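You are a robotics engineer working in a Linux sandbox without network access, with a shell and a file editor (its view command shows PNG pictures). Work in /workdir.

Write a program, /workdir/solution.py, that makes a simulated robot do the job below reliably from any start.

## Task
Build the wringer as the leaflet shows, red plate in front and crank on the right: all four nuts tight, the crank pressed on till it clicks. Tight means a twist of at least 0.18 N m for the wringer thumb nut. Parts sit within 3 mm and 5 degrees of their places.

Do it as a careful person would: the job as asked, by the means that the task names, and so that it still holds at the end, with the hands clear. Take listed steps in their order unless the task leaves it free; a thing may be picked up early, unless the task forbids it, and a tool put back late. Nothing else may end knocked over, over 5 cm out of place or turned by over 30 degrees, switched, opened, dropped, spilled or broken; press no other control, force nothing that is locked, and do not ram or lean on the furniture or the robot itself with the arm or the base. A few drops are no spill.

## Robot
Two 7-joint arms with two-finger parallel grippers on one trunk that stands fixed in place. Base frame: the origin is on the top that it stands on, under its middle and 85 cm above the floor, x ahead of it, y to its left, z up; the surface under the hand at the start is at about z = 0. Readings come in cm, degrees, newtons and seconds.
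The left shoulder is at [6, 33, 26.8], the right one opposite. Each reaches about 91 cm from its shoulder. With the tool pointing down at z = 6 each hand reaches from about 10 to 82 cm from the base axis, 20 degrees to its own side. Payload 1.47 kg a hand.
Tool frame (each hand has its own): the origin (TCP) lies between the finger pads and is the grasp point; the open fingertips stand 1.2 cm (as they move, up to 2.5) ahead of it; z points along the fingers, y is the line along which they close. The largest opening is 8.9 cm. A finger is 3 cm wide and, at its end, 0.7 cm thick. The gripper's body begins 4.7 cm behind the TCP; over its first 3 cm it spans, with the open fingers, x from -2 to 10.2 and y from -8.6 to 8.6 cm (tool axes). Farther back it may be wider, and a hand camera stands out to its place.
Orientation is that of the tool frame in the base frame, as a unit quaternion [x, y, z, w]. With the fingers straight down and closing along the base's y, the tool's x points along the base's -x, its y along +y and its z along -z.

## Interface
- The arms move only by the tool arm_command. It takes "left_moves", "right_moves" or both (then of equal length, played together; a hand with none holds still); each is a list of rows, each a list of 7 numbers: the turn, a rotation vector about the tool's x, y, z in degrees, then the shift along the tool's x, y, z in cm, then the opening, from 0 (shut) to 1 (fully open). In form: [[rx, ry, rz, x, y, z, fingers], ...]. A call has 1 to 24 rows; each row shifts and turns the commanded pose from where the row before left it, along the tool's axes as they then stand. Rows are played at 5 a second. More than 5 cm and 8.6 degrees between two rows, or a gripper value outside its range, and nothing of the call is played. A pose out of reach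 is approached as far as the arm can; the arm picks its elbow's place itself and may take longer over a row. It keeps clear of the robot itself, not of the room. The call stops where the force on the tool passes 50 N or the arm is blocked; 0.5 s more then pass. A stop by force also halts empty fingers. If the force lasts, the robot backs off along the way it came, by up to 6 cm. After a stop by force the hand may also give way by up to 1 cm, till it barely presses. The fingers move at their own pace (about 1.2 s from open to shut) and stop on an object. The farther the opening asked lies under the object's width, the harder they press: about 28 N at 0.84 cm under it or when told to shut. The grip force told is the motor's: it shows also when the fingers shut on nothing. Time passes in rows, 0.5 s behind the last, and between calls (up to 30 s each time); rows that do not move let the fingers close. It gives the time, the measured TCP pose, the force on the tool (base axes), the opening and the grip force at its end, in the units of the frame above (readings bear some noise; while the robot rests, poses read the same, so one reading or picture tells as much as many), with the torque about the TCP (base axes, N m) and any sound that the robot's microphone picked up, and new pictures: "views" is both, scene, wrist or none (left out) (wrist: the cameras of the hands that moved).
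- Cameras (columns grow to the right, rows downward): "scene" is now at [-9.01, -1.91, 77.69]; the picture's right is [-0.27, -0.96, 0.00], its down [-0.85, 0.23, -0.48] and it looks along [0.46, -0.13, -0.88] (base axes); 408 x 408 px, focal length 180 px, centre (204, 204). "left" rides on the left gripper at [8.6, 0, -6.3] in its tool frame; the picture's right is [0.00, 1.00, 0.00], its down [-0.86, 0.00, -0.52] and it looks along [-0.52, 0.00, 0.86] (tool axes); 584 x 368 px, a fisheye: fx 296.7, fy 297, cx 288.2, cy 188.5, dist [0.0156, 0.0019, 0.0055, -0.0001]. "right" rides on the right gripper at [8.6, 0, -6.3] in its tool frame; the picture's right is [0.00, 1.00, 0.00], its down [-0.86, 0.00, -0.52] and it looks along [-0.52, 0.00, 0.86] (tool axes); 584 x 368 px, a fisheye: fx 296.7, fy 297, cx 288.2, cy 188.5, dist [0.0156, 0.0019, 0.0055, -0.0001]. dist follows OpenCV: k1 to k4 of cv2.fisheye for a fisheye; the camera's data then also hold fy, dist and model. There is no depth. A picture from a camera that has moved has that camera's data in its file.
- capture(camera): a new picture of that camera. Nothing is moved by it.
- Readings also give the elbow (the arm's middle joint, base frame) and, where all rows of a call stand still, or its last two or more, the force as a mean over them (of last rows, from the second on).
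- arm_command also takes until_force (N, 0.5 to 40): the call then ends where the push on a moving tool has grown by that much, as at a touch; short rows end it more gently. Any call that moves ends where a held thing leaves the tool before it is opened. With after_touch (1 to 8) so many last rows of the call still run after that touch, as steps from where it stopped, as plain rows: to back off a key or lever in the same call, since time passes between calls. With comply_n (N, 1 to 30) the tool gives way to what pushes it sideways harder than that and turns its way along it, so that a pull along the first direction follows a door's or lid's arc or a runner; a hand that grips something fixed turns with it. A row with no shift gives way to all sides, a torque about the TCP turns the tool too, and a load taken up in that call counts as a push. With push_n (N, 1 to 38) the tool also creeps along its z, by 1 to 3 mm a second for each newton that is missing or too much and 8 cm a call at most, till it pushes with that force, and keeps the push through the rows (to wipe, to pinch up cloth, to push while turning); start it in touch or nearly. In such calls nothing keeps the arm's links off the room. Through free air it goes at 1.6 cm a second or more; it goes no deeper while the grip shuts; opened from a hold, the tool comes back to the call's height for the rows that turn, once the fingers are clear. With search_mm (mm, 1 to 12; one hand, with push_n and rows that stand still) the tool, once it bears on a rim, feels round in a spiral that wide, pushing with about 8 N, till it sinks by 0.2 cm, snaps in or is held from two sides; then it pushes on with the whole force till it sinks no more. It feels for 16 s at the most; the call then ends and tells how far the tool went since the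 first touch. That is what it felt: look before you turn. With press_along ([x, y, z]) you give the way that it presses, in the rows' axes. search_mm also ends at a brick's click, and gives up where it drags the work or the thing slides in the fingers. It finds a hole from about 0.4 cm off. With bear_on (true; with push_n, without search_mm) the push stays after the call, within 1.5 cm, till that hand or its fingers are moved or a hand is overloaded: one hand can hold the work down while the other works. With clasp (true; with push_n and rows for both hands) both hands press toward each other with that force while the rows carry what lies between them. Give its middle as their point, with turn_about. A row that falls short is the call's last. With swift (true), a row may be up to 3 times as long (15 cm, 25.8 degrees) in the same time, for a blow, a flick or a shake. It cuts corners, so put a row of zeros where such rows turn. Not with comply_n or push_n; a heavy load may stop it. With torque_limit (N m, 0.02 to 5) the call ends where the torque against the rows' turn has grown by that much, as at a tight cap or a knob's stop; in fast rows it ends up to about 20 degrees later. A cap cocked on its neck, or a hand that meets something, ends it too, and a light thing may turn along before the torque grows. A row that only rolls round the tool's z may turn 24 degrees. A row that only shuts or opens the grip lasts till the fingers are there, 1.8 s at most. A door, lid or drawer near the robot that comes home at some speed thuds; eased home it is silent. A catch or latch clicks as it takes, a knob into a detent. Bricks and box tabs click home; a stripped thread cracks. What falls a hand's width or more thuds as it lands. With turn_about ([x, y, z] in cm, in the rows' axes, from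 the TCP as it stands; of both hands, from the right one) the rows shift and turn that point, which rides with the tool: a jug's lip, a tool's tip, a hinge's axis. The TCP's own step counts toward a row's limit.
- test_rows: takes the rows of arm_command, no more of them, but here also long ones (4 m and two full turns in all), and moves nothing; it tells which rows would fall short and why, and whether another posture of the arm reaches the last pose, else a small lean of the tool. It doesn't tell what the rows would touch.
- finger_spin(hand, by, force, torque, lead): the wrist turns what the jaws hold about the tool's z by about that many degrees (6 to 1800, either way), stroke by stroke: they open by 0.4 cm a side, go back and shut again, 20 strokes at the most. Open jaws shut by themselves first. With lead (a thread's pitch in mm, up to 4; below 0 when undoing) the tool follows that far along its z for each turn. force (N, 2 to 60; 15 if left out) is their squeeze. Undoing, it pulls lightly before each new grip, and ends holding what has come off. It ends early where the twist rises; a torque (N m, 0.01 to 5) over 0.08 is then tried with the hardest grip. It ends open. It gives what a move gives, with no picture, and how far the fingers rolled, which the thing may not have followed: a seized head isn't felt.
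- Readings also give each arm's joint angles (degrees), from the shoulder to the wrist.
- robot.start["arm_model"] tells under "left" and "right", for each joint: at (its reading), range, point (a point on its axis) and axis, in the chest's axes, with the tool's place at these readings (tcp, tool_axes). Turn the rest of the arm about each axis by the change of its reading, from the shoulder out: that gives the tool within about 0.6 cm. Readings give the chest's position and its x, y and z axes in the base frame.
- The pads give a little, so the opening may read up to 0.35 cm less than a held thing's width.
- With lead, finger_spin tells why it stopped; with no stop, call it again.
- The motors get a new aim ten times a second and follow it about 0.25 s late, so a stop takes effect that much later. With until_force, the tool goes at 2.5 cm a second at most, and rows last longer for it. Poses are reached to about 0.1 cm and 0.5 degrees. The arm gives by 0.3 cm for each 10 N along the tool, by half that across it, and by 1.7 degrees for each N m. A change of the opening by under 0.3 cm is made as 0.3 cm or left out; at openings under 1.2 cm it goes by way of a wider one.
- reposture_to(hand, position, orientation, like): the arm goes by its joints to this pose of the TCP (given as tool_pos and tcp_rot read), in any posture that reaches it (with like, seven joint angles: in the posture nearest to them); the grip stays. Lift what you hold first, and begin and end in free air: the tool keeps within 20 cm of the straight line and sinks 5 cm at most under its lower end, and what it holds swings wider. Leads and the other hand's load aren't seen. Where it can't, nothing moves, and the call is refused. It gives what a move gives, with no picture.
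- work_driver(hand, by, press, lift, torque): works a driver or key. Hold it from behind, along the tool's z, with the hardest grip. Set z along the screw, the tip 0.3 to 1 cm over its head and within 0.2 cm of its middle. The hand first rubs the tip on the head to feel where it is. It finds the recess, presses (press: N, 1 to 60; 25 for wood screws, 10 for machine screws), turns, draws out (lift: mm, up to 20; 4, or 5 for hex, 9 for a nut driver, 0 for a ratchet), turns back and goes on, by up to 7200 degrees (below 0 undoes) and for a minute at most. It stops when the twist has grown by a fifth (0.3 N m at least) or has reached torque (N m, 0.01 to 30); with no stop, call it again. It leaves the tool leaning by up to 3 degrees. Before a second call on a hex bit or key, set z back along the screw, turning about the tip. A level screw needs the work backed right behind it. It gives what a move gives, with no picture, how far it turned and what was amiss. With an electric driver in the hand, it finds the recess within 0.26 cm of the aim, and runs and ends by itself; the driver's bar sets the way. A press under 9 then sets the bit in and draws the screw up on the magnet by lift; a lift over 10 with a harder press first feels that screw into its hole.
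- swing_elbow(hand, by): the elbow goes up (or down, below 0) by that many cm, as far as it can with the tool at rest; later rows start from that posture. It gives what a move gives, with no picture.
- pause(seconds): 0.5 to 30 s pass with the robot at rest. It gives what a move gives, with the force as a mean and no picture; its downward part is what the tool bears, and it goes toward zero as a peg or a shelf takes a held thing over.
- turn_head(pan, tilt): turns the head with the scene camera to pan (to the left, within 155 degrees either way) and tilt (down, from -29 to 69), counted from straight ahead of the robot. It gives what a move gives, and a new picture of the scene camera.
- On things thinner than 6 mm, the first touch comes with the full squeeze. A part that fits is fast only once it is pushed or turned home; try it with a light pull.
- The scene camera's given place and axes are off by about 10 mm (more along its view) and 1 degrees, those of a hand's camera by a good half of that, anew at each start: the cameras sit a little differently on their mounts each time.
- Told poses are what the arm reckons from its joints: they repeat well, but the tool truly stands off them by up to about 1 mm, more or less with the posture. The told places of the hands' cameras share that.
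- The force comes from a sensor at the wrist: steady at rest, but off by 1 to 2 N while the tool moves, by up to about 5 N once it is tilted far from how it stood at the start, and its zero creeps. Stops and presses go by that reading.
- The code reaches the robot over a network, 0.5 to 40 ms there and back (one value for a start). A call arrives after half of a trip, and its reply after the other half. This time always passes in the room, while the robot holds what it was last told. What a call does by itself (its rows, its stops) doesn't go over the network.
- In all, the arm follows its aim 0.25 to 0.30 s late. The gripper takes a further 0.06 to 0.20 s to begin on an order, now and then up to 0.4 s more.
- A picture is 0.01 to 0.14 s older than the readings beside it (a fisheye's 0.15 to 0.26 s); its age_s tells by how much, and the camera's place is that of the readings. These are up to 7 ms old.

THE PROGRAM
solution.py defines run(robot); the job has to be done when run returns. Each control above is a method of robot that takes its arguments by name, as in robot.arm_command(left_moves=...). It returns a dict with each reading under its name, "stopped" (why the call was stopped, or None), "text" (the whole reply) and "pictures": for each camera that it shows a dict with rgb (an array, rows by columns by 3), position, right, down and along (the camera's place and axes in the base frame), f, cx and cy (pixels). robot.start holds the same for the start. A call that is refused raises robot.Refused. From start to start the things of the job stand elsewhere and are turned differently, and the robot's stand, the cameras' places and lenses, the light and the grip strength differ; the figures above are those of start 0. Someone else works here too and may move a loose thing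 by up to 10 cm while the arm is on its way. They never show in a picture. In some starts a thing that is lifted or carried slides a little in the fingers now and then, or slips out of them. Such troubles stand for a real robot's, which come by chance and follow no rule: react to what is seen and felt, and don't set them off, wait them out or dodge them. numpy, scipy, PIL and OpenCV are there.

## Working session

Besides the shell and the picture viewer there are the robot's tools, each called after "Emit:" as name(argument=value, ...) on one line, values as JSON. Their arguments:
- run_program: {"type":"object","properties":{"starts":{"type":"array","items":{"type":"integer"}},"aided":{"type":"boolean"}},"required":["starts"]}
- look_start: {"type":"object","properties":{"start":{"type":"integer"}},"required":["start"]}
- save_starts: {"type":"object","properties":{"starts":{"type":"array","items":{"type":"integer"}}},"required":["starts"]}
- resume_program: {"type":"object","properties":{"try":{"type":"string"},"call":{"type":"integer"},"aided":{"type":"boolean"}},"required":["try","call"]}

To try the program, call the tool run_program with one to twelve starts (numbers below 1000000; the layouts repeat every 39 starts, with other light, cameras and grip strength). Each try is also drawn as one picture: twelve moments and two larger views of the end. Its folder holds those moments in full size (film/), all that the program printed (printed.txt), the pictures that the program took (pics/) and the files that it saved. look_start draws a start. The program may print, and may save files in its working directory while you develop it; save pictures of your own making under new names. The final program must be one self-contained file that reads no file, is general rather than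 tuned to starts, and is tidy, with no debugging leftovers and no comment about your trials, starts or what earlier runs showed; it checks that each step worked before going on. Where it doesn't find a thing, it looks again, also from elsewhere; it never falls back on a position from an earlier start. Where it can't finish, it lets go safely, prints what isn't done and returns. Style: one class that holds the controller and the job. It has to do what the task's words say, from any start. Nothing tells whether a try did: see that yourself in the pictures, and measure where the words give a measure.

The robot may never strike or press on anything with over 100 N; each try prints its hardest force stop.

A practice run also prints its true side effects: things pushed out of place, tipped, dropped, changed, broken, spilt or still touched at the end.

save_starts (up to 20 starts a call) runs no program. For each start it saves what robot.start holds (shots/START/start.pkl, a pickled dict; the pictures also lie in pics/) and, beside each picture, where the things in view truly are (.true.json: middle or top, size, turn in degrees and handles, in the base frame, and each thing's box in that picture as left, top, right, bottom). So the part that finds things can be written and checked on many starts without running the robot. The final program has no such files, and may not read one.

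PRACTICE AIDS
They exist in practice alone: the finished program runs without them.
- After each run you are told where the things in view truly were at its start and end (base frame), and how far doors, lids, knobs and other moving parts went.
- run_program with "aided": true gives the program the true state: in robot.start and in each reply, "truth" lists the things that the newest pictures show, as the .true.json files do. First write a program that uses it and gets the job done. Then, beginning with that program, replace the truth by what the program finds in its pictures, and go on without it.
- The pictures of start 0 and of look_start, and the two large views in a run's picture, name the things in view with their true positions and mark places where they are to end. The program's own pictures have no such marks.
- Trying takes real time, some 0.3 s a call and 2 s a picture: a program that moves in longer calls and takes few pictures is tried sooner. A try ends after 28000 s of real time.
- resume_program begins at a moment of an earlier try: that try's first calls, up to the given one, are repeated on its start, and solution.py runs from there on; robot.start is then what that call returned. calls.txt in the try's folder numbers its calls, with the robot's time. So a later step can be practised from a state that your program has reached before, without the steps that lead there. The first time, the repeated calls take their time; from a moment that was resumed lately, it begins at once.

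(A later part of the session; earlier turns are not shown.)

```bash
cd /workdir && cat src/a_head* src/a_init*
```

```text
"""Builds the table wringer with two arms. Lengths are in cm, angles in degrees, forces in N."""
from itertools import product
from types import SimpleNamespace

import cv2
import numpy as np
from scipy.ndimage import gaussian_filter1d, maximum_filter
from scipy.optimize import least_squares
from scipy.spatial.transform import Rotation

X, Y, Z = np.eye(3)
HANDS = ("left", "right")
SIDE = {"left": 1, "right": -1}
OTHER = {"left": "right", "right": "left"}


def frame(at=(0, 0, 0), x=0, y=0, z=0):
    """A pose: turned about x, then y, then z, and put at a point."""
    pose = np.eye(4)
    pose[:3, :3] = Rotation.from_euler("xyz", [x, y, z], degrees=True).as_matrix()
    pose[:3, 3] = at
    return pose


def tool_at(at, yaw, lean=0):
    """A tool pose with the fingers down. At yaw 180 the camera is on the far side; a lean lifts it."""
    return frame(at, y=180 + lean, z=yaw)


def inverse(pose):
    return np.linalg.inv(pose)


def shifted(pose, by):
    return frame(by) @ pose


def carried(pose, points):
    return np.asarray(points, float) @ pose[:3, :3].T + pose[:3, 3]


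def turn(rotvec):
    return Rotation.from_rotvec(rotvec, degrees=True).as_matrix()


def rotvec_of(pose):
    return Rotation.from_matrix(pose[:3, :3]).as_rotvec(degrees=True)


def yaw_of(pose):
    """How far a pose's y axis is turned about the vertical, from 0 to 360."""
    return np.degrees(np.arctan2(-pose[0, 1], pose[1, 1])) % 360


def tilt_of(pose):
    return np.degrees(np.arccos(np.clip(pose[2, 2], -1, 1)))


def apart(a, b):
    """The level distance between two poses."""
    return np.linalg.norm(a[:2, 3] - b[:2, 3])


def ramp(value, low, high):
    return np.clip((value - low) / (high - low), 0, 1)


def points_of(name, pose):
    return carried(pose, SHAPES[name].points)


def middle_of(name, pose):
    return carried(pose, SHAPES[name].middle)


def box(at, size, tint=None):
    """A solid of a shape. Only solids with a tint are looked for in pictures."""
    return SimpleNamespace(round=False, pose=frame(at), half=np.array(size) / 2, tint=tint)


def rod(at, radius, length, tint=None, along_y=False, taper=0.0):
    return SimpleNamespace(round=True, pose=frame(at, x=90 * along_y), tint=tint, taper=taper,
                           half=np.array([radius, radius, length / 2]))


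def shape(solids, holes=(), bore=0.455, rest=0.0, tilts=(0,)):
    """Solids (the main one first), the holes in their top, the height of their origin in a tray, and the
    tilts about x at which they may lie after a fall."""
    points = [np.zeros((0, 3))]
    for solid in solids:
        grid = np.stack(np.meshgrid(*[np.linspace(-h, h, 3 + 2 * int(h / 0.7)) for h in solid.half]), -1).reshape(-1, 3)
        if solid.round:
            grid[:, :2] /= np.maximum(1, np.hypot(*grid[:, :2].T) / solid.half[0])[:, None]
        points.append(carried(solid.pose, grid))
    return SimpleNamespace(solids=solids, holes=np.reshape(holes, (-1, 3)), bore=bore, rest=rest, tilts=tilts,
                           points=np.concatenate(points), middle=solids[0].pose[:3, 3] if solids else None)


def roller(tint, drive):
    solids = [rod((0, 0, 0), 1.89, 18.7, tint, True), rod((0, 0, 0), 0.86, 20.72, "metal", True),
              rod((0, -drive / 2, 0), 0.47, 25.55 + drive, "metal", True)]
    collar = [rod((0, -13.65, 0), 0.77, 0.5, "metal", True)]
    return shape(solids + collar * (drive > 0), rest=2.11)


# Every part is described as it sits in the finished wringer: x to the back, y to the left, z up.
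POST_X, POST_Y, POST_TOP = 2.6, 11.5, 15.6
POSTS = [(x, y) for x in (-POST_X, POST_X) for y in (-POST_Y, POST_Y)]
SHAPES = {
    "bed": shape([box((0, 0, 1.03), (10.94, 26.94, 1.86), "green"), box((-4.45, 0, 2), (1.42, 11.05, 0.08), "red")]
                 + [rod((x, y, 7.95), 0.4, 11.9) for x, y in POSTS]
                 + [rod((x, y, 14.7), 0.4, 1.56, "metal") for x, y in POSTS]
                 + [rod((x, y, 15.62), 0.3, 0.02, "metal") for x, y in POSTS]),
    "pan": shape([box((0, 0, 1.1), (5.62, 18.02, 0.1), "white"), box((0, 0, 1.1), (5.2, 17.56, 0.1), "white"),
                  box((0, 0, 0.5), (5.3, 17.7, 1.0))]),
    "block": shape([box((0, 0, 1.96), (7.55, 1.97, 3.92), "copper")], [(-2.6, 0, 3.92), (2.6, 0, 3.92)],
                   tilts=(0, 30, 60, 90)),
    "black roller": roller("black", 0),
    "cream roller": roller("cream", 2.7),
    "plate": shape([box((0, 0, 0.5), (7.55, 2, 1), "steel")], [(-2.6, 0, 1), (2.6, 0, 1)], tilts=(0, 30, 60, 90)),
    "spring": shape([rod((0, 0, 1.15), 0.79, 1.97, "blue")], [(0, 0, 2.14)], 0.47, tilts=(0, 45, 90)),
    "bridge": shape([box((0, 0, 0.38), (2.75, 21, 0.76), "green"), box((0, 0, 1.5), (1.35, 8.9, 1.76), "green")]
                    + [box((0, y, 0.4), (7.55, 2.15, 0.8), "green") for y in (-POST_Y, POST_Y)],
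                    [(x, y, 0.8) for x, y in POSTS]),
    "nut": shape([rod((0, 0, 0.99), 1.3, 0.83, "brass"), rod((0, 0, 0.3), 0.7, 0.6, "metal")], [(0, 0, 1.41)], 0.38,
                 tilts=(0, 45, 90, 135, 180)),
    "crank": shape([rod((0, -1.03, 0), 1.05, 2.06, "green", True), box((-3, -0.38, 0), (4.4, 0.76, 1.22), "green"),
                    rod((-5.9, -0.38, 0), 1.0, 0.76, "green", True),
                    rod((-5.9, -2.87, 0), 0.88, 4.2, "red", True, 0.2)], rest=1.12, tilts=(0, -45, -90, -135, 180)),
    "stub": shape([rod((0, 0.25, 0), 0.77, 0.5, "metal", True), rod((0, -0.68, 0), 0.48, 1.36, "metal", True),
                   rod((0, -1.55, 0), 0.38, 0.1, "metal", True), rod((0, 1, 0), 0.44, 1, None, True)]),
    "hole": shape([], [(0, 0, 0)]),
    "nut hole": shape([], [(0, 0, 0)], 0.38),
}
TRAY_FLOOR = 0.4
SCATTER = np.r_[np.zeros((1, 6)), np.random.default_rng(0).normal(size=(2999, 6))]

WIDEST = 8.88
CAMERA = frame((8.6, 0, -6.3), x=-31.1, z=90)
SAFE_HEIGHT = 24.0
SURVEY = [(180, 10, 31), (135, 0, 28), (90, 0, 28), (90, 22, 23), (180, -15, 28), (180, 15, 23),
          (225, 0, 26), (270, 15, 24), (270, 0, 29)]
NEAREST, FARTHEST = 8.0, 62.0
ARM_BASE = np.array([6.0, 33.0])
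HOME = {"left": [37.0, 46.0, 32.0], "right": [33.0, -60.0, 32.0]}
HOME_JOINTS = [0, -32, 0, 135, 0, 66, 0]


def holding(width, tip, along=0.0):
    """How a part is held for building: its width there, and where the fingertips are on it."""
    return SimpleNamespace(width=width, tip=tip, along=along)


HOLDS = {
    "pan": holding(5.6, 0.55, 1.0),
    "block": holding(7.6, 2.5),
    "black roller": holding(3.78, -1.3, 1.5),
    "cream roller": holding(3.78, -1.3, 1.5),
    "plate": holding(7.6, 0.25),
    "spring": holding(1.65, 0.6),
    "bridge": holding(2.8, 0.2, 3.0),
    "nut": holding(2.6, 0.6),
    "crank": holding(2.17, -0.65, 2.7),
}
LONG_PARTS = ("pan", "black roller", "cream roller", "bridge")
ROUND_PARTS = ("spring", "nut")
HOLED_PARTS = ("block", "plate", "nut")
CROSSWISE = [POSTS[i] for i in (0, 3, 1, 2)]
STEPS = ([("pan", (0, 0, 2.08))]
         + [("block", (0, y, 2.05)) for y in (POST_Y, -POST_Y)] + [("black roller", (0, 0, 5.45))]
         + [("block", (0, y, 5.98)) for y in (POST_Y, -POST_Y)] + [("cream roller", (0, 0, 9.37))]
         + [("plate", (0, y, 9.9)) for y in (POST_Y, -POST_Y)]
         + [("spring", (x, y, 10.9)) for x, y in POSTS] + [("bridge", (0, 0, 13.1))]
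         + [("nut", (x, y, 13.88)) for x, y in CROSSWISE] + [("crank", (0, -13.9, 9.33))])
SHOULDER, THREAD_START = 13.8, 14.7
LOWEST_HELD_BLOCK = 7.0
PITCH_MM, TWIST, NUT_YAW = 1.25, 0.28, 225
LEAST_SPIN = 1500
STUB_LENGTH = 1.6
OPEN_SPACE, EASEL_FOOT, EASEL_SLOPE = 13.5, 54.8, 0.36
STEEPEST_LEAN = 70
NUDGES = [np.zeros(3)] + [turn(angle * Z) @ X for angle in (90, 270, 30, 210, 150, 330)]


class WringerBuilder:
    """The controller and the job. A step that goes wrong raises RuntimeError and is tried again."""

    def __init__(self, robot):
        self.robot = robot
        self.readings = dict(robot.start)
        self.opening = {hand: min(1.0, self.gap(hand) / WIDEST) for hand in HANDS}
        self.mount = {hand: np.zeros(7) for hand in HANDS}
        self.balance = {}
        self.bed = None
        self.loose = []
        self.built = []
        self.grip = None
        self.held = None
        self.failed_grips = []
        self.last_seen = None
```

```bash
cd /workdir && cat src/b_vision.py
```

```text
    # ---------------------------------------------------------------- pictures

    def make_view(self, hand, picture, tool, gap):
        view = SimpleNamespace(
            hand=hand, told=tool @ CAMERA, tool=tool, fingers=self.finger_solids(tool, gap), tints={},
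            focal=np.array([picture["f"], picture["fy"]]), centre=np.array([picture["cx"], picture["cy"]]),
            lens=np.array(picture["dist"]), raw=np.asarray(picture["rgb"], np.float32))
        if hand not in self.balance:
            self.balance[hand] = self.grey_balance(view.raw)
        gains, view.wood = self.balance[hand]
        view.image = view.raw * gains
        view.size = np.array(view.raw.shape[1::-1])
        self.mount_view(view, self.mount[hand])
        return view

    @staticmethod
    def mount_view(view, mount):
        """Corrects the told camera pose by a turn and a shift on its mount and a lift."""
        view.axes = view.told[:3, :3] @ turn(mount[:3])
        view.eye = carried(view.told, mount[3:6]) + mount[6] * Z

    @staticmethod
    def grey_balance(image):
        """Channel gains that make the trays grey, and how red the table's wood then is."""
        rgb = cv2.blur(image, (7, 7)).reshape(-1, 3) + 5
        rgb = rgb[(rgb.min(1) > 50) & (rgb.max(1) < 240)]
        chroma = np.log(rgb[:, :2] / rgb[:, 1:])

        def commonest(values):
            counts, us, vs = np.histogram2d(*values.T, bins=80, range=[[-0.8, 0.8]] * 2)
            i, j = np.unravel_index(cv2.GaussianBlur(counts, (0, 0), 1).argmax(), counts.shape)
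            return np.array([us[i], vs[j]]) + 0.01

        first = commonest(chroma)
        second = commonest(chroma[(np.abs(chroma - first).sum(1) > 0.3) & (chroma[:, 0] > -0.2)])
        grey, wood = sorted((first, second), key=sum)
        gains = np.exp([-grey[0], 0, grey[1]])
        return (gains / gains.mean()).astype(np.float32), np.clip(wood[0] - grey[0], 0.15, 0.3)

    @staticmethod
    def project(view, points):
        q = (np.asarray(points, float) - view.eye) @ view.axes
        off = np.hypot(q[..., 0], q[..., 1]) + 1e-12
        angle = np.arctan2(off, q[..., 2])
        bent = angle * np.polyval([*view.lens[::-1], 1], angle ** 2)
        return q[..., :2] * (bent / off)[..., None] * view.focal + view.centre

    @staticmethod
    def in_picture(view, pixels, margin=3):
        return ((pixels >= margin) & (pixels <= view.size - 1 - margin)).all(-1)

    @staticmethod
    def sample(image, pixels):
        pixels = pixels.astype(np.float32)
        return cv2.remap(image, pixels[..., 0], pixels[..., 1], cv2.INTER_LINEAR, borderMode=cv2.BORDER_REPLICATE)

    @staticmethod
    def tint_map(view, tint):
        """How much each pixel looks like a material, from 0 to 1."""
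        if tint not in view.tints:
            rgb = cv2.GaussianBlur(view.image, (0, 0), 1.0) + 5
            a, b = np.log(rgb[..., 0] / rgb[..., 1]), np.log(rgb[..., 1] / rgb[..., 2])
            level = rgb.mean(2)
            light = np.log(level / np.median(level[view.size[1] // 4:, view.size[0] // 4:-view.size[0] // 4]))
            dull = ramp(np.abs(a) + np.abs(b), 0.4, 0.25)
            glare = ramp(view.raw.max(2), 235, 252)
            view.tints[tint] = {
                "green": lambda: ramp(a, -0.08, -0.2) * ramp(b, -0.1, 0.02),
                "blue": lambda: ramp(b, -0.15, -0.3),
                "red": lambda: ramp(a - b, 0.15, 0.35) * ramp(a, 0.25, 0.4),
                "copper": lambda: (np.maximum(ramp(a / view.wood, 1.2, 1.45), glare) * ramp(b - 0.5 * a, 0.05, 0.2)
                                   * ramp(b - 2 * a, 0.35, 0.15)),
                "brass": lambda: np.maximum(ramp(b - 1.7 * a, 0.08, 0.2) * ramp(a, -0.12, -0.04), glare),
                "steel": lambda: np.maximum(dull, glare),
                "black": lambda: dull * ramp(light, -0.15, -0.8),
                "white": lambda: dull * ramp(light, 0.1, 0.35),
                "cream": lambda: dull * ramp(light, 0.1, 0.35),
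            }[tint]().astype(np.float32)
        return view.tints[tint]

    # ---------------------------------------------------------------- shapes in pictures

    @staticmethod
    def tip_reach(gap):
        """How far the fingertips stand ahead of the TCP at this opening."""
        return 2.53 - 0.024 * (gap - 1.7) ** 2

    def finger_solids(self, tool, gap):
        tip = self.tip_reach(gap)
        pieces = ((3.0, 0.7, 0.0, 1.2), (3.0, 1.4, 1.2, 3.6), (2.8, 2.6, 3.6, 4.8), (2.0, 4.2, 4.8, 8.0))
        return [(tool, box((0, side * (gap + thick) / 2, tip - (near + far) / 2), (width, thick, far - near)))
                for side in (-1, 1) for width, thick, near, far in pieces]

    @staticmethod
    def solids_of(things):
        return [(thing.pose, solid) for thing in things for solid in SHAPES[thing.name].solids]

    @staticmethod
    def hidden(eye, points, solids, grow):
        """Which of the points lie behind or within the solids, each grown by a margin."""
        out = np.zeros(len(points), bool)
        for pose, solid in solids:
            local = inverse(pose @ solid.pose)
            start, half = carried(local, eye), np.maximum(solid.half + grow, 1e-3)
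            way = carried(local, points) - start
            way[np.abs(way) < 1e-9] = 1e-9
            ends = np.stack([(-half - start) / way, (half - start) / way])
            enter, leave = ends.min(0), ends.max(0)
            if solid.round:
                square = (way[:, :2] ** 2).sum(1)
                middle = -(way[:, :2] @ start[:2]) / square
                room = middle ** 2 - (start[:2] @ start[:2] - half[0] ** 2) / square
                chord = np.where(room > 0, np.sqrt(np.abs(room)), -1e9)
                enter[:, 0], leave[:, 0] = middle - chord, middle + chord
            out |= np.maximum(enter.max(1), 0) < np.minimum(leave.min(1), 1)
        return out

    @staticmethod
    def outline(name, eye, step):
        """Points along a shape's edges as seen from the eye (its own frame), their directions, and
        a label: the number of the solid, or -1 on a hole's rim."""
        points, tangents, labels = [], [], []

        def line(pose, a, b, label):
            count = max(2, int(np.linalg.norm(b - a) / step))
            points.append(carried(pose, a + np.outer((np.arange(count) + 0.5) / count, b - a)))
            tangents.append(np.tile(pose[:3, :3] @ (b - a) / np.linalg.norm(b - a), (count, 1)))
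            labels.append(np.full(count, label))

        def ring(pose, height, radius, label):
            angle = np.linspace(0, 2 * np.pi, max(16, int(7 * radius / step)), endpoint=False)
            spokes = np.outer(np.cos(angle), X) + np.outer(np.sin(angle), Y)
            points.append(carried(pose, radius * spokes + height * Z))
            tangents.append(np.cross(Z, spokes) @ pose[:3, :3].T)
            labels.append(np.full(len(angle), label))

        part = SHAPES[name]
        for label, solid in enumerate(part.solids):
            half = solid.half
            if solid.tint and solid.round:
                seen_from = carried(inverse(solid.pose), eye)
                graze = np.arccos(min(1, half[0] / np.hypot(*seen_from[:2])))
                low, high = half[0] - solid.taper, half[0] + solid.taper
                for angle in np.arctan2(seen_from[1], seen_from[0]) + np.array([-graze, graze]):
                    spoke = np.cos(angle) * X + np.sin(angle) * Y
                    line(solid.pose, low * spoke - half[2] * Z, high * spoke + half[2] * Z, label)
                ring(solid.pose, -half[2], low, label)
                ring(solid.pose, half[2], high, label)
            elif solid.tint:
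                for axis in np.flatnonzero(half > 0.2):
                    for u, v in ((-1, -1), (-1, 1), (1, -1), (1, 1)):
                        corner = half * np.roll([1, u, v], axis)
                        line(solid.pose, corner * np.roll([-1, 1, 1], axis), corner, label)
        for hole in part.holes:
            ring(frame(hole), 0, part.bore, -1)
            if part.solids:
                ring(frame(hole * [1, 1, 0], x=180), 0, part.bore, -1)
        return np.concatenate(points), np.concatenate(tangents), np.concatenate(labels)

    def trace(self, view, name, pose, nearby, around):
        """The part of a shape's outline that a picture shows, and how it moves across itself when the
        pose changes to each of the nearby ones."""
        eye = carried(inverse(pose), view.eye)
        local, tangents, labels = self.outline(name, eye, 3.5 * np.linalg.norm(eye) / view.focal[0])
        points = carried(pose, local)
        facing = ~self.hidden(view.eye, points, [(pose, solid) for solid in SHAPES[name].solids], -0.03)
        keep = facing & self.in_picture(view, self.project(view, points))
        keep &= ~self.hidden(view.eye, points, view.fingers, 0.12)
        keep &= ~self.hidden(view.eye, points, self.solids_of(around), -0.03)
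        local, tangents, labels, pixels = local[keep], tangents[keep], labels[keep], self.project(view, points[keep])
        along = self.project(view, carried(pose, local + 0.01 * tangents)) - pixels
        along /= np.linalg.norm(along, axis=1, keepdims=True) + 1e-12
        slopes = [((self.project(view, carried(other, local)) - pixels) * along[:, ::-1]) @ [-1, 1] for other in nearby]
        return SimpleNamespace(view=view, pixels=pixels, along=along, is_hole=labels < 0, slopes=np.transpose(slopes),
                               groups=2 * labels + (np.abs(tangents[:, 1]) > 0.9), share=keep.sum() / max(1, facing.sum()))

    def edge_profiles(self, trace, reach):
        """The contrast across each outline point, at half-pixel offsets. Changes of hue count more
        than changes of light, and a hole's rim has to be dark inside."""
        offsets, along = np.arange(-reach - 3, reach + 3.1, 0.5), trace.along[:, None]
        grid = trace.pixels[:, None] + offsets[:, None] * along[..., ::-1] * [-1, 1]
        colours = sum(self.sample(trace.view.image, grid + s * along) for s in (-1.1, 0, 1.1)) / 3
        slope = gaussian_filter1d(colours, 1.6, axis=1, order=1) * 2
        base = gaussian_filter1d(colours, 3, axis=1) + 10
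        base /= np.linalg.norm(base, axis=2, keepdims=True)
        light = (slope * base).sum(2)
        hue = (slope ** 2).sum(2) - light ** 2
        contrast = np.where(trace.is_hole[:, None], np.maximum(light, 0), np.sqrt(light ** 2 + 4 * np.abs(hue)))
        contrast /= np.linalg.norm(colours, axis=2).mean(1, keepdims=True) + 40
        left, middle, right = contrast[:, 4:-6], contrast[:, 5:-5], contrast[:, 6:-4]
        peak = (middle >= left) & (middle > right)
        where = offsets[5:-5] + 0.25 * (right - left) / np.maximum(2 * middle - left - right, 1e-9) * peak
        return where, middle * peak

    def fit(self, views, name, start, spread, around=(), axes=np.eye(3), pivot=None):
        """Moves a shape from a start pose till its outline lies on the pictures' edges. The spread
        tells how far it may shift along and turn about the given axes."""
        pivot = start[:3, 3] if pivot is None else pivot
        spread = np.array(spread, float)

        def moved(change):
            pose = start.copy()
            spin = turn(axes @ change[3:])
            pose[:3, :3] = spin @ start[:3, :3]
            pose[:3, 3] = pivot + spin @ (start[:3, 3] - pivot) + axes @ change[:3]
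            return pose

        change = np.zeros(6)
        found = SimpleNamespace(name=name, pose=start, change=change, edges=0.0, evidence=0.0, holes=0.0, tint=0.0, seen=0.0)
        for scatter in (1.0, 0.5, 0, 0):
            nearby = [moved(change + 0.01 * unit) for unit in np.eye(6)]
            traces = [self.trace(view, name, moved(change), nearby, around) for view in views]
            traces = [trace for trace in traces if len(trace.pixels) >= 8]
            if not traces:
                return found
            slopes = np.concatenate([trace.slopes for trace in traces]) / 0.01
            is_hole = np.concatenate([trace.is_hole for trace in traces])
            trials = SCATTER[:1 + int(scatter * 2999)] * spread * scatter
            offsets = trials @ slopes.T
            reach = min(np.ceil(np.percentile(np.abs(offsets[:300]), 98)), 25) + 3
            where, strength = map(np.concatenate, zip(*[self.edge_profiles(trace, reach) for trace in traces]))
            rows, worth = np.arange(len(slopes)), np.where(is_hole, 4, 1)
            support = gaussian_filter1d(np.sqrt(ramp(strength, 0.012, 0.15)), 2.5, axis=1, mode="constant") * 6
            columns = np.clip(np.round(2 * offsets).astype(int) + where.shape[1] // 2, 0, where.shape[1] - 1)
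            step = trials[(support[rows, columns] @ worth - (((change + trials) / spread) ** 2).sum(1)).argmax()]
            for trust in (1.6, 1.1, 0.8, 0.6, 0.6):
                miss = where - (slopes @ step)[:, None]
                best = (np.sqrt(strength) * np.exp(-0.25 * (miss / trust) ** 2)).argmax(1)
                miss, sharp = miss[rows, best], strength[rows, best]
                weight = ramp(sharp, 0.01, 0.06) * worth / (1 + (miss / trust) ** 2) ** 2
                normal = slopes.T @ (slopes * weight[:, None]) + np.diag(spread ** -2)
                step = step + np.linalg.solve(normal, slopes.T @ (weight * miss) - (change + step) / spread ** 2)
            change = change + step
        met = (np.abs(miss) < 1.2) * ramp(sharp, 0.012, 0.03)
        groups = np.concatenate([trace.groups for trace in traces])
        found.pose, found.change = moved(change), change
        found.seen = sum(trace.share for trace in traces) / len(views)
        found.edges = np.average(met, weights=(groups[:, None] == groups).sum(1) ** -0.6)
        found.evidence = ((np.abs(miss) < 1.0) * ramp(sharp, 0.02, 0.07) - 0.35).sum()
        found.holes = met[is_hole].mean() if is_hole.any() else 0.0
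        found.tint = self.tint_share(views, name, found.pose, around)
        return found

    def tint_share(self, views, name, pose, around):
        """The share of a shape's pictures that has the colour it should have (of its worst colour)."""
        spots = np.stack(np.meshgrid(*[np.linspace(-0.65, 0.65, 4)] * 3), -1).reshape(-1, 3)
        values = {}
        for view, solid in product(views, SHAPES[name].solids):
            if solid.tint not in (None, "metal"):
                points = carried(pose @ solid.pose, spots * solid.half)
                pixels = self.project(view, points)
                keep = self.in_picture(view, pixels)
                keep &= ~self.hidden(view.eye, points, view.fingers + self.solids_of(around), 0.05)
                if keep.sum() > 5:
                    seen = self.sample(self.tint_map(view, solid.tint), pixels[keep][None])[0]
                    values.setdefault(solid.tint, []).extend(seen)
        return min((np.mean(v) for v in values.values()), default=0.0)
```

```bash
cd /workdir && cat src/c_search.py src/d_motion.py
```

```text
    # ---------------------------------------------------------------- finding things

    def flat_map(self, view, image, centre, height, span, step):
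        """A picture laid out flat at a height around a centre, where it is seen, and its points."""
        ticks = np.arange(-span, span + step / 2, step)
        points = np.stack(np.broadcast_arrays(centre[0] + ticks[:, None], centre[1] + ticks, height), -1)
        pixels = self.project(view, points)
        return self.sample(image, pixels), self.in_picture(view, pixels), points

    def dark_spots(self, view, centre, height, span):
        """The points at a height that are darker than all around them, as a hole is."""
        light, seen, points = self.flat_map(view, np.log(view.image.max(2) + 10), centre, height, span, 0.1)
        light = cv2.GaussianBlur(light, (0, 0), 1.2)
        rim = np.zeros((17, 17), np.uint8)
        cv2.circle(rim, (8, 8), 7, 1)
        depth = (cv2.erode(light, rim) - light) * seen
        peaks = (depth > 0.12) & (depth == maximum_filter(depth, 11))
        return points[peaks][np.argsort(-depth[peaks])][:60]

    def guess_by_holes(self, view, name, centre, span):
        holes = SHAPES[name].holes
        spots = self.dark_spots(view, centre, TRAY_FLOOR + holes[0, 2], span + 3) - holes[0, 2] * Z
        if len(holes) == 1:
            return [frame(spot) for spot in spots]
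        return [frame((a + b) / 2, z=np.degrees(np.arctan2(b[1] - a[1], b[0] - a[0])))
                for i, a in enumerate(spots) for b in spots[:i] if abs(np.linalg.norm(a - b) - 2 * POST_X) < 0.45]

    def guess_by_colour(self, view, name, centre, span, around, floor=TRAY_FLOOR, tilt=0):
        """The poses at which a shape's plan matches the colours of the picture best."""
        part, step = SHAPES[name], 0.3
        lying = frame(x=tilt) @ frame(-part.middle)
        lying[2, 3] = floor + (-points_of(name, frame(x=tilt))[:, 2].min() if tilt else part.rest)
        solids = [s for s in part.solids if s.tint not in (None, "metal")]
        size = int((np.abs(points_of(name, lying)[:, :2]).max() + 3) / step)
        ticks = np.arange(-size, size + 1) * step
        plan = np.stack(np.broadcast_arrays(ticks[:, None], ticks, -1.0), -1).reshape(-1, 3)
        layers = []
        for tint in sorted({s.tint for s in solids}):
            inner, outer = (self.hidden(1e4 * Z, plan, [(lying, s) for s in solids if s.tint == tint], grow)
                            .reshape(len(ticks), -1).astype(np.float32) for grow in (0, 1.2))
            colour, seen, points = self.flat_map(view, self.tint_map(view, tint), centre, middle_of(name, lying)[2],
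                                                 span + size * step, step)
            seen &= colour > 0.1
            seen[seen] = ~self.hidden(view.eye, points[seen], self.solids_of(around), 0.15)
            layers.append((colour * seen, inner / inner.sum() - 0.6 * (outer - inner) / (outer - inner).sum()))
        yaws = np.zeros(1) if name in ROUND_PARTS else np.arange(0, 360, 5.0)
        scores = np.array([np.mean([cv2.matchTemplate(colour.astype(np.float32), cv2.warpAffine(
            kernel, cv2.getRotationMatrix2D((size, size), yaw, 1), kernel.shape), cv2.TM_CCORR)
            for colour, kernel in layers], 0) for yaw in yaws])
        best = scores.max(0)
        peaks = np.argwhere((best > 0.25) & (best == maximum_filter(best, 7)))
        return [frame(points[i + size, j + size] * [1, 1, 0], z=yaws[scores[:, i, j].argmax()]) @ lying
                for i, j in sorted(peaks, key=lambda p: -best[tuple(p)])[:8]]

    def floor_under(self, view, name, pose):
        """The height of what a thing lies on: the grey of a tray around it, or the table's wood."""
        if name == "bed":
            return 0.0
        points = points_of(name, pose)
        outward = points[:, :2] - points[:, :2].mean(0)
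        outward /= np.linalg.norm(outward, axis=1, keepdims=True) + 1e-9
        ring = np.c_[points[:, :2] + 1.2 * outward, np.zeros(len(points))]
        open_floor = ~self.hidden(view.eye, ring, [(pose, s) for s in SHAPES[name].solids] + view.fingers, 0.3)
        colour = self.sample(view.image, self.project(view, ring)[None])[0][open_floor] + 5
        wood = np.log(colour[:, 0] / colour[:, 2]) > 0.3
        return 0.0 if wood.sum() > 0.7 * len(wood) else TRAY_FLOOR

    def fit_standing(self, view, name, guess, spread, around=()):
        pose = guess.copy()
        for _ in range(2):
            pose[2, 3] = self.floor_under(view, name, pose) + SHAPES[name].rest
            found = self.fit([view], name, pose, [spread, spread, 0.01, 0.1, 0.1, 2], around)
            if found.edges < 0.3:
                break
            pose, spread = found.pose.copy(), 0.25
        return found

    @staticmethod
    def convincing(found, seen=0.7, edges=0.64):
        holes = found.holes > 0.5 or found.name not in HOLED_PARTS
        tint = found.tint > 0.4 or found.tint > 0.1 and found.edges > 0.85
        return found.seen >= seen and found.edges > edges and tint and holes

    def search(self, view, name, centre, span, around=()):
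        """All things of a kind that stand upright within a span of the centre, the clearest first."""
        if name in HOLED_PARTS:
            guesses, spread = self.guess_by_holes(view, name, centre, span), 0.15
        else:
            guesses, spread = self.guess_by_colour(view, name, centre, span, around), 0.3 if name == "spring" else 0.8
        if name == "cream roller":
            guesses += [pose @ frame(z=180) for pose in guesses]
        fits = [self.fit_standing(view, name, pose, spread, around) for pose in guesses
                if NEAREST < pose[0, 3] < FARTHEST and self.tint_share([view], name, pose, around) > 0.1]
        things = []
        for found in sorted(filter(self.convincing, fits), key=lambda f: -f.edges):
            if all(apart(found.pose, other.pose) > 1.5 for other in things):
                things.append(found)
        return things

    def likely_poses(self, views, name, centre, span, around):
        """Rough poses of what has a part's colour and size and is not among the things around."""
        poses = [found.pose for view in views for found in self.search(view, name, centre, span, around)]
        tilts = (0, -90) if len(SHAPES[name].tilts) > 1 and name not in ROUND_PARTS else (0,)
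        rough = [pose for view, floor, tilt in product(views, (0.2, 2.0), tilts)
                 for pose in self.guess_by_colour(view, name, centre, span, around, floor, tilt)]
        shares = np.array([self.tint_share(views, name, pose, around) for pose in rough])
        distinct = []
        for pose in poses + [rough[i] for i in np.argsort(-shares) if shares[i] > 0.5]:
            middle = middle_of(name, pose)
            if NEAREST < middle[0] < FARTHEST and all(np.linalg.norm((middle - middle_of(name, other))[:2]) > 2.5
                                                      for other in distinct):
                distinct.append(pose)
        return distinct

    def notch_evidence(self, views, pose):
        """How clearly the pictures show a block's notch where this pose has it: as a break in its even faces."""
        total = 0.0
        for view, (y, z, outward) in product(views, ((0, 3.92, Z), (1, 3.55, Y), (-1, 3.55, -Y))):
            points = carried(pose, [(x, y, z) for x in np.linspace(-1.2, 1.2, 17)])
            pixels, ray = self.project(view, points), view.eye - points[8]
            if self.in_picture(view, pixels).all():
                unevenness = np.log(self.sample(view.image, pixels[None])[0] + 10).std(0).mean()
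                total += ramp(ray @ pose[:3, :3] @ outward / np.linalg.norm(ray), 0.3, 0.7) * (unevenness - 0.12)
        return total

    def identify(self, views, name, rough, around):
        """Fits a part to the pictures at a rough pose, whichever way up it lies there."""
        part, sway = SHAPES[name], 4 if name in LONG_PARTS else 8

        def fit(start, scale, tilting=1.0):
            spread = scale * np.array([0.3, 0.3, 0.5, sway * tilting, sway * tilting, sway])
            return self.fit(views, name, start, spread, around, pivot=middle_of(name, start))

        def lying(pose, tilt=0, yaw=0):
            heading = np.degrees(np.arctan2(pose[1, 0], pose[0, 0]))
            return frame(middle_of(name, pose), x=tilt, z=heading + yaw) @ frame(-part.middle)

        def merit(found):
            return found.evidence * ramp(found.tint, 0.0, 0.7)

        fits = sorted((fit(lying(rough, tilt, yaw), 1) for tilt in part.tilts
                       for yaw in range(0, 360, 30 if name in ROUND_PARTS and tilt % 180 else 180)), key=merit)
        best = max((fit(found.pose, scale) for found in fits[-5:] for scale in (1, 0.4)), key=merit)
        over = best.pose @ frame(2 * part.middle, x=180)
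        if name == "block" and self.notch_evidence(views, over) > self.notch_evidence(views, best.pose):
            best.pose = over
        if name in ("plate", "spring") and tilt_of(best.pose) > 90:
            best.pose = over
        if tilt_of(best.pose) < 40:
            level = fit(fit(lying(best.pose), 1, 0.001).pose, 0.4, 0.001)
            return level if merit(level) > 0.9 * merit(best) else best
        return best

    # ---------------------------------------------------------------- moving

    def tool(self, hand):
        pose = frame(self.readings[f"{hand}_tool_pos"])
        pose[:3, :3] = Rotation.from_quat(self.readings[f"{hand}_tcp_rot"]).as_matrix()
        return pose

    def gap(self, hand):
        return self.readings[f"{hand}_finger_gap"]

    def force(self, hand):
        return np.array(self.readings[f"{hand}_force"])

    def note(self, reply):
        """Takes in a reply, and notices when the held part is gone."""
        self.readings.update({"heard": None, **reply})
        held = self.held
        if held and (self.gap(held.hand) < held.width - 0.5 or "left the tool" in (reply["stopped"] or "")):
            self.last_seen, self.held = self.tool(held.hand) @ held.pose, None
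            raise RuntimeError(f"the {held.name} slipped out of the fingers")
        return reply

    def play(self, hand, steps, **options):
        """Plays turns and shifts in the tool's axes. Tells whether they ran to their end."""
        rows = [[*map(float, step), self.opening[hand]] for step in steps]
        for first in range(0, len(rows), 24):
            if self.note(self.robot.arm_command(**{f"{hand}_moves": rows[first:first + 24]}, **options))["stopped"]:
                return False
        return True

    @staticmethod
    def wrist_roll(hand, pose):
        """About how far the last joint is from the middle of its range at a pose, and the arm's heading."""
        reach = pose[:2, 3] - ARM_BASE * [1, SIDE[hand]]
        heading = np.degrees(np.arctan2(reach[1], reach[0]))
        return (yaw_of(pose) - heading) % 360 - 180, heading

    def steps_along(self, hand, poses, stride):
        """Short steps through the poses. The tool turns about the vertical the way that the wrist allows."""
        path = [poses[0]]
        for a, b in zip(poses, poses[1:]):
            swing = sum(self.wrist_roll(hand, b)) - sum(self.wrist_roll(hand, a))
            swing -= 360 * np.sign(swing) * (abs(swing) > 335)
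            lean = rotvec_of(inverse(a) @ frame(z=-swing) @ b)
            count = int(max(np.linalg.norm(b[:3, 3] - a[:3, 3]) / stride, (abs(swing) + np.linalg.norm(lean)) / 8)) + 1
            for share in np.arange(1, count + 1) / count:
                pose = frame(a[:3, 3] + share * (b[:3, 3] - a[:3, 3]), z=share * swing)
                pose[:3, :3] = pose[:3, :3] @ a[:3, :3] @ turn(share * lean)
                path.append(pose)
        return [np.r_[rotvec_of(step), step[:3, 3]] for step in (inverse(a) @ b for a, b in zip(path, path[1:]))]

    def glide(self, hand, *goals, stride=3.5, **options):
        return self.play(hand, self.steps_along(hand, [self.tool(hand), *goals], stride), **options)

    def shift(self, hand, by, stride=3.5, **options):
        return self.glide(hand, shifted(self.tool(hand), by), stride=stride, **options)

    def sink(self, hand, height, stride, limit):
        """Goes straight down to a height, or till it is pushed back with the limit."""
        return self.shift(hand, (height - self.tool(hand)[2, 3]) * Z, stride, until_force=limit)

    def rise(self, hand, height=SAFE_HEIGHT):
        if self.tool(hand)[2, 3] < height - 0.5:
            self.shift(hand, (height - self.tool(hand)[2, 3]) * Z)

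    def settle(self, hand, goal, tolerance=0.05):
        """Trims the pose till it reads as the goal."""
        for _ in range(4):
            error = inverse(self.tool(hand)) @ goal
            if np.linalg.norm(error[:3, 3]) < tolerance and np.linalg.norm(rotvec_of(error)) < 7 * tolerance:
                break
            if not self.glide(hand, goal, stride=0.4, until_force=5):
                break

    def approach(self, hand, goal, tolerance=0.05):
        """Goes gently to a pose that should be free."""
        if not self.glide(hand, goal, stride=0.5, until_force=7):
            raise RuntimeError(f"the {hand} hand met something on its way")
        self.settle(hand, goal, tolerance)

    def travel(self, hand, goal):
        """Goes to a pose by way of a height that clears the posts, with the other arm out of the way."""
        other = OTHER[hand]
        if apart(self.tool(other), goal) < 35 or self.tool(other)[1, 3] * SIDE[other] < 25:
            self.go_home(other)
        here = self.tool(hand)
        height = max(SAFE_HEIGHT, min(here[2, 3], goal[2, 3]))
        ways = [shifted(pose, max(0, height - pose[2, 3]) * Z) for pose in (here, goal)]
        if not self.glide(hand, *ways):
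            raise RuntimeError(f"the {hand} arm was stopped")
        if goal[2, 3] < height:
            self.approach(hand, goal, 0.3)

    def go_home(self, hand):
        """Takes an arm to its own side, into a posture with the elbow up."""
        if apart(self.tool(hand), frame(HOME[hand])) > 1 or self.tool(hand)[2, 3] < SAFE_HEIGHT:
            self.rise(hand, SAFE_HEIGHT + 6)
            try:
                self.note(self.robot.reposture_to(hand=hand, position=HOME[hand], orientation=[1.0, 0.0, 0.0, 0.0],
                                                  like=HOME_JOINTS))
            except self.robot.Refused:
                self.glide(hand, tool_at(HOME[hand], 180))

    def set_fingers(self, hand, width):
        self.opening[hand] = float(np.clip(width / WIDEST, 0, 1))
        self.play(hand, [np.zeros(6)])

    def see(self, hand):
        self.play(hand, np.zeros((2, 6)), views="wrist")
        return self.make_view(hand, self.readings["pictures"][hand], self.tool(hand), self.gap(hand))

    def look_at(self, hand, point, distance, yaw=180, lean=0):
        """A picture that has a point a little clear of its middle, away from the fingers."""
        pose = tool_at(point, yaw, lean)
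        self.travel(hand, pose @ frame(-CAMERA[:3, 3] - distance * turn(-26 * Y) @ Z))
        return self.see(hand)

    # ---------------------------------------------------------------- taking stock

    def holes_in(self, view, centre):
        """The holes of the small parts around a centre: their places, pixels and true heights."""
        holes = []
        for name, kind in (("block", "hole"), ("plate", "hole"), ("nut", "nut hole")):
            for thing in self.search(view, name, centre, 22):
                for hole in SHAPES[name].holes:
                    found = self.fit([view], kind, thing.pose @ frame(hole), [0.1, 0.1, 0.001, 0.01, 0.01, 0.01])
                    if found.holes > 0.65:
                        place = found.pose[:3, 3]
                        holes.append((place, self.project(view, place), TRAY_FLOOR + hole[2]))
        return holes

    def adjust_mount(self, hand, sightings, places, heights):
        """Finds the camera's true mount and the holes' places that agree best with all sightings."""
        def misses(unknown):
            points = unknown[7:].reshape(-1, 3)
            out = [unknown[:7] / [3, 3, 3, 3, 3, 3, 0.2], (points[:, 2] - heights) / 0.05]
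            for view, numbers, pixels in sightings:
                self.mount_view(view, unknown[:7])
                out.append((self.project(view, points[numbers]) - pixels).ravel())
            return np.concatenate(out)

        unknown = np.r_[self.mount[hand], np.ravel(places)]
        for scale in (4.0, 0.6):
            unknown = least_squares(misses, unknown, loss="cauchy", f_scale=scale, max_nfev=40).x
        self.mount[hand] = unknown[:7]
        return list(unknown[7:].reshape(-1, 3)), np.median(np.abs(misses(unknown)[7 + len(places):]))

    def small_parts(self, hand):
        """The middle of the parts with holes on a hand's side."""
        for x, y in product((36, 28, 44), (30, 55, 10)):
            centre = np.array([x, y * SIDE[hand], 1.0])
            view = self.look_at(hand, centre, 31, 180, 10)
            places = [found.pose[:3, 3] for name in HOLED_PARTS for found in self.search(view, name, centre, 18)]
            if len(places) >= 3:
                return np.mean(places, 0)
        raise RuntimeError(f"no small parts were found on the {hand}")

    def calibrate(self, hand):
        """Looks at the parts on a hand's side from several ways to learn how its camera really sits."""
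        centre = self.small_parts(hand) - [1, 3 * SIDE[hand], 0]
        sightings, places, heights = [], [], []
        for yaw, lean, distance in SURVEY:
            view = self.look_at(hand, (*centre[:2], 1), distance, yaw, lean)
            numbers, pixels = [], []
            for place, pixel, height in self.holes_in(view, centre):
                away = [np.linalg.norm(place - p) + 10 * abs(height - h) for p, h in zip(places, heights)]
                if min(away, default=np.inf) > 2.4:
                    away.append(0)
                    places.append(place)
                    heights.append(height)
                numbers.append(np.argmin(away))
                pixels.append(pixel)
            if numbers:
                sightings.append((view, np.array(numbers), np.array(pixels)))
                places, miss = self.adjust_mount(hand, sightings, places, heights)
                self.say("mount", None, hand, len(numbers), self.mount[hand], miss)
        return [view for view, _, _ in sightings]

    def take_stock(self, views, name, most):
        """The things of a kind that the pictures agree on best."""
        groups = []
        for view in views:
            centre = view.eye - view.axes[:, 2] * view.eye[2] / view.axes[2, 2]
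            for found in self.search(view, name, centre, 26):
                group = next((g for g in groups if apart(g[0].pose, found.pose) < 0.8), None)
                group.append(found) if group else groups.append([found])
        groups.sort(key=lambda group: -sum(found.edges - 0.6 for found in group))
        return [max(group, key=lambda found: found.edges) for group in groups[:most] if len(group) > 1]

    def survey(self):
        for hand in HANDS:
            self.go_home(hand)
        views = [view for hand in HANDS for view in self.calibrate(hand)[::2]]
        for name in HOLDS:
            self.loose += self.take_stock(views, name, sum(part == name for part, _ in STEPS))
        self.find_bed("right")

    def find_bed(self, hand):
        views = []
        for x, y, yaw in ((34, -10, 180), (34, -10, 110), (30, 0, 250), (30, -20, 180), (40, -10, 180)):
            views.append(self.look_at(hand, (x, y, 2), 33, yaw, 15))
            for self.bed in self.take_stock(views[-2:], "bed", 1) if len(views) > 1 else ():
                return
        raise RuntimeError("the bed was not found")
```

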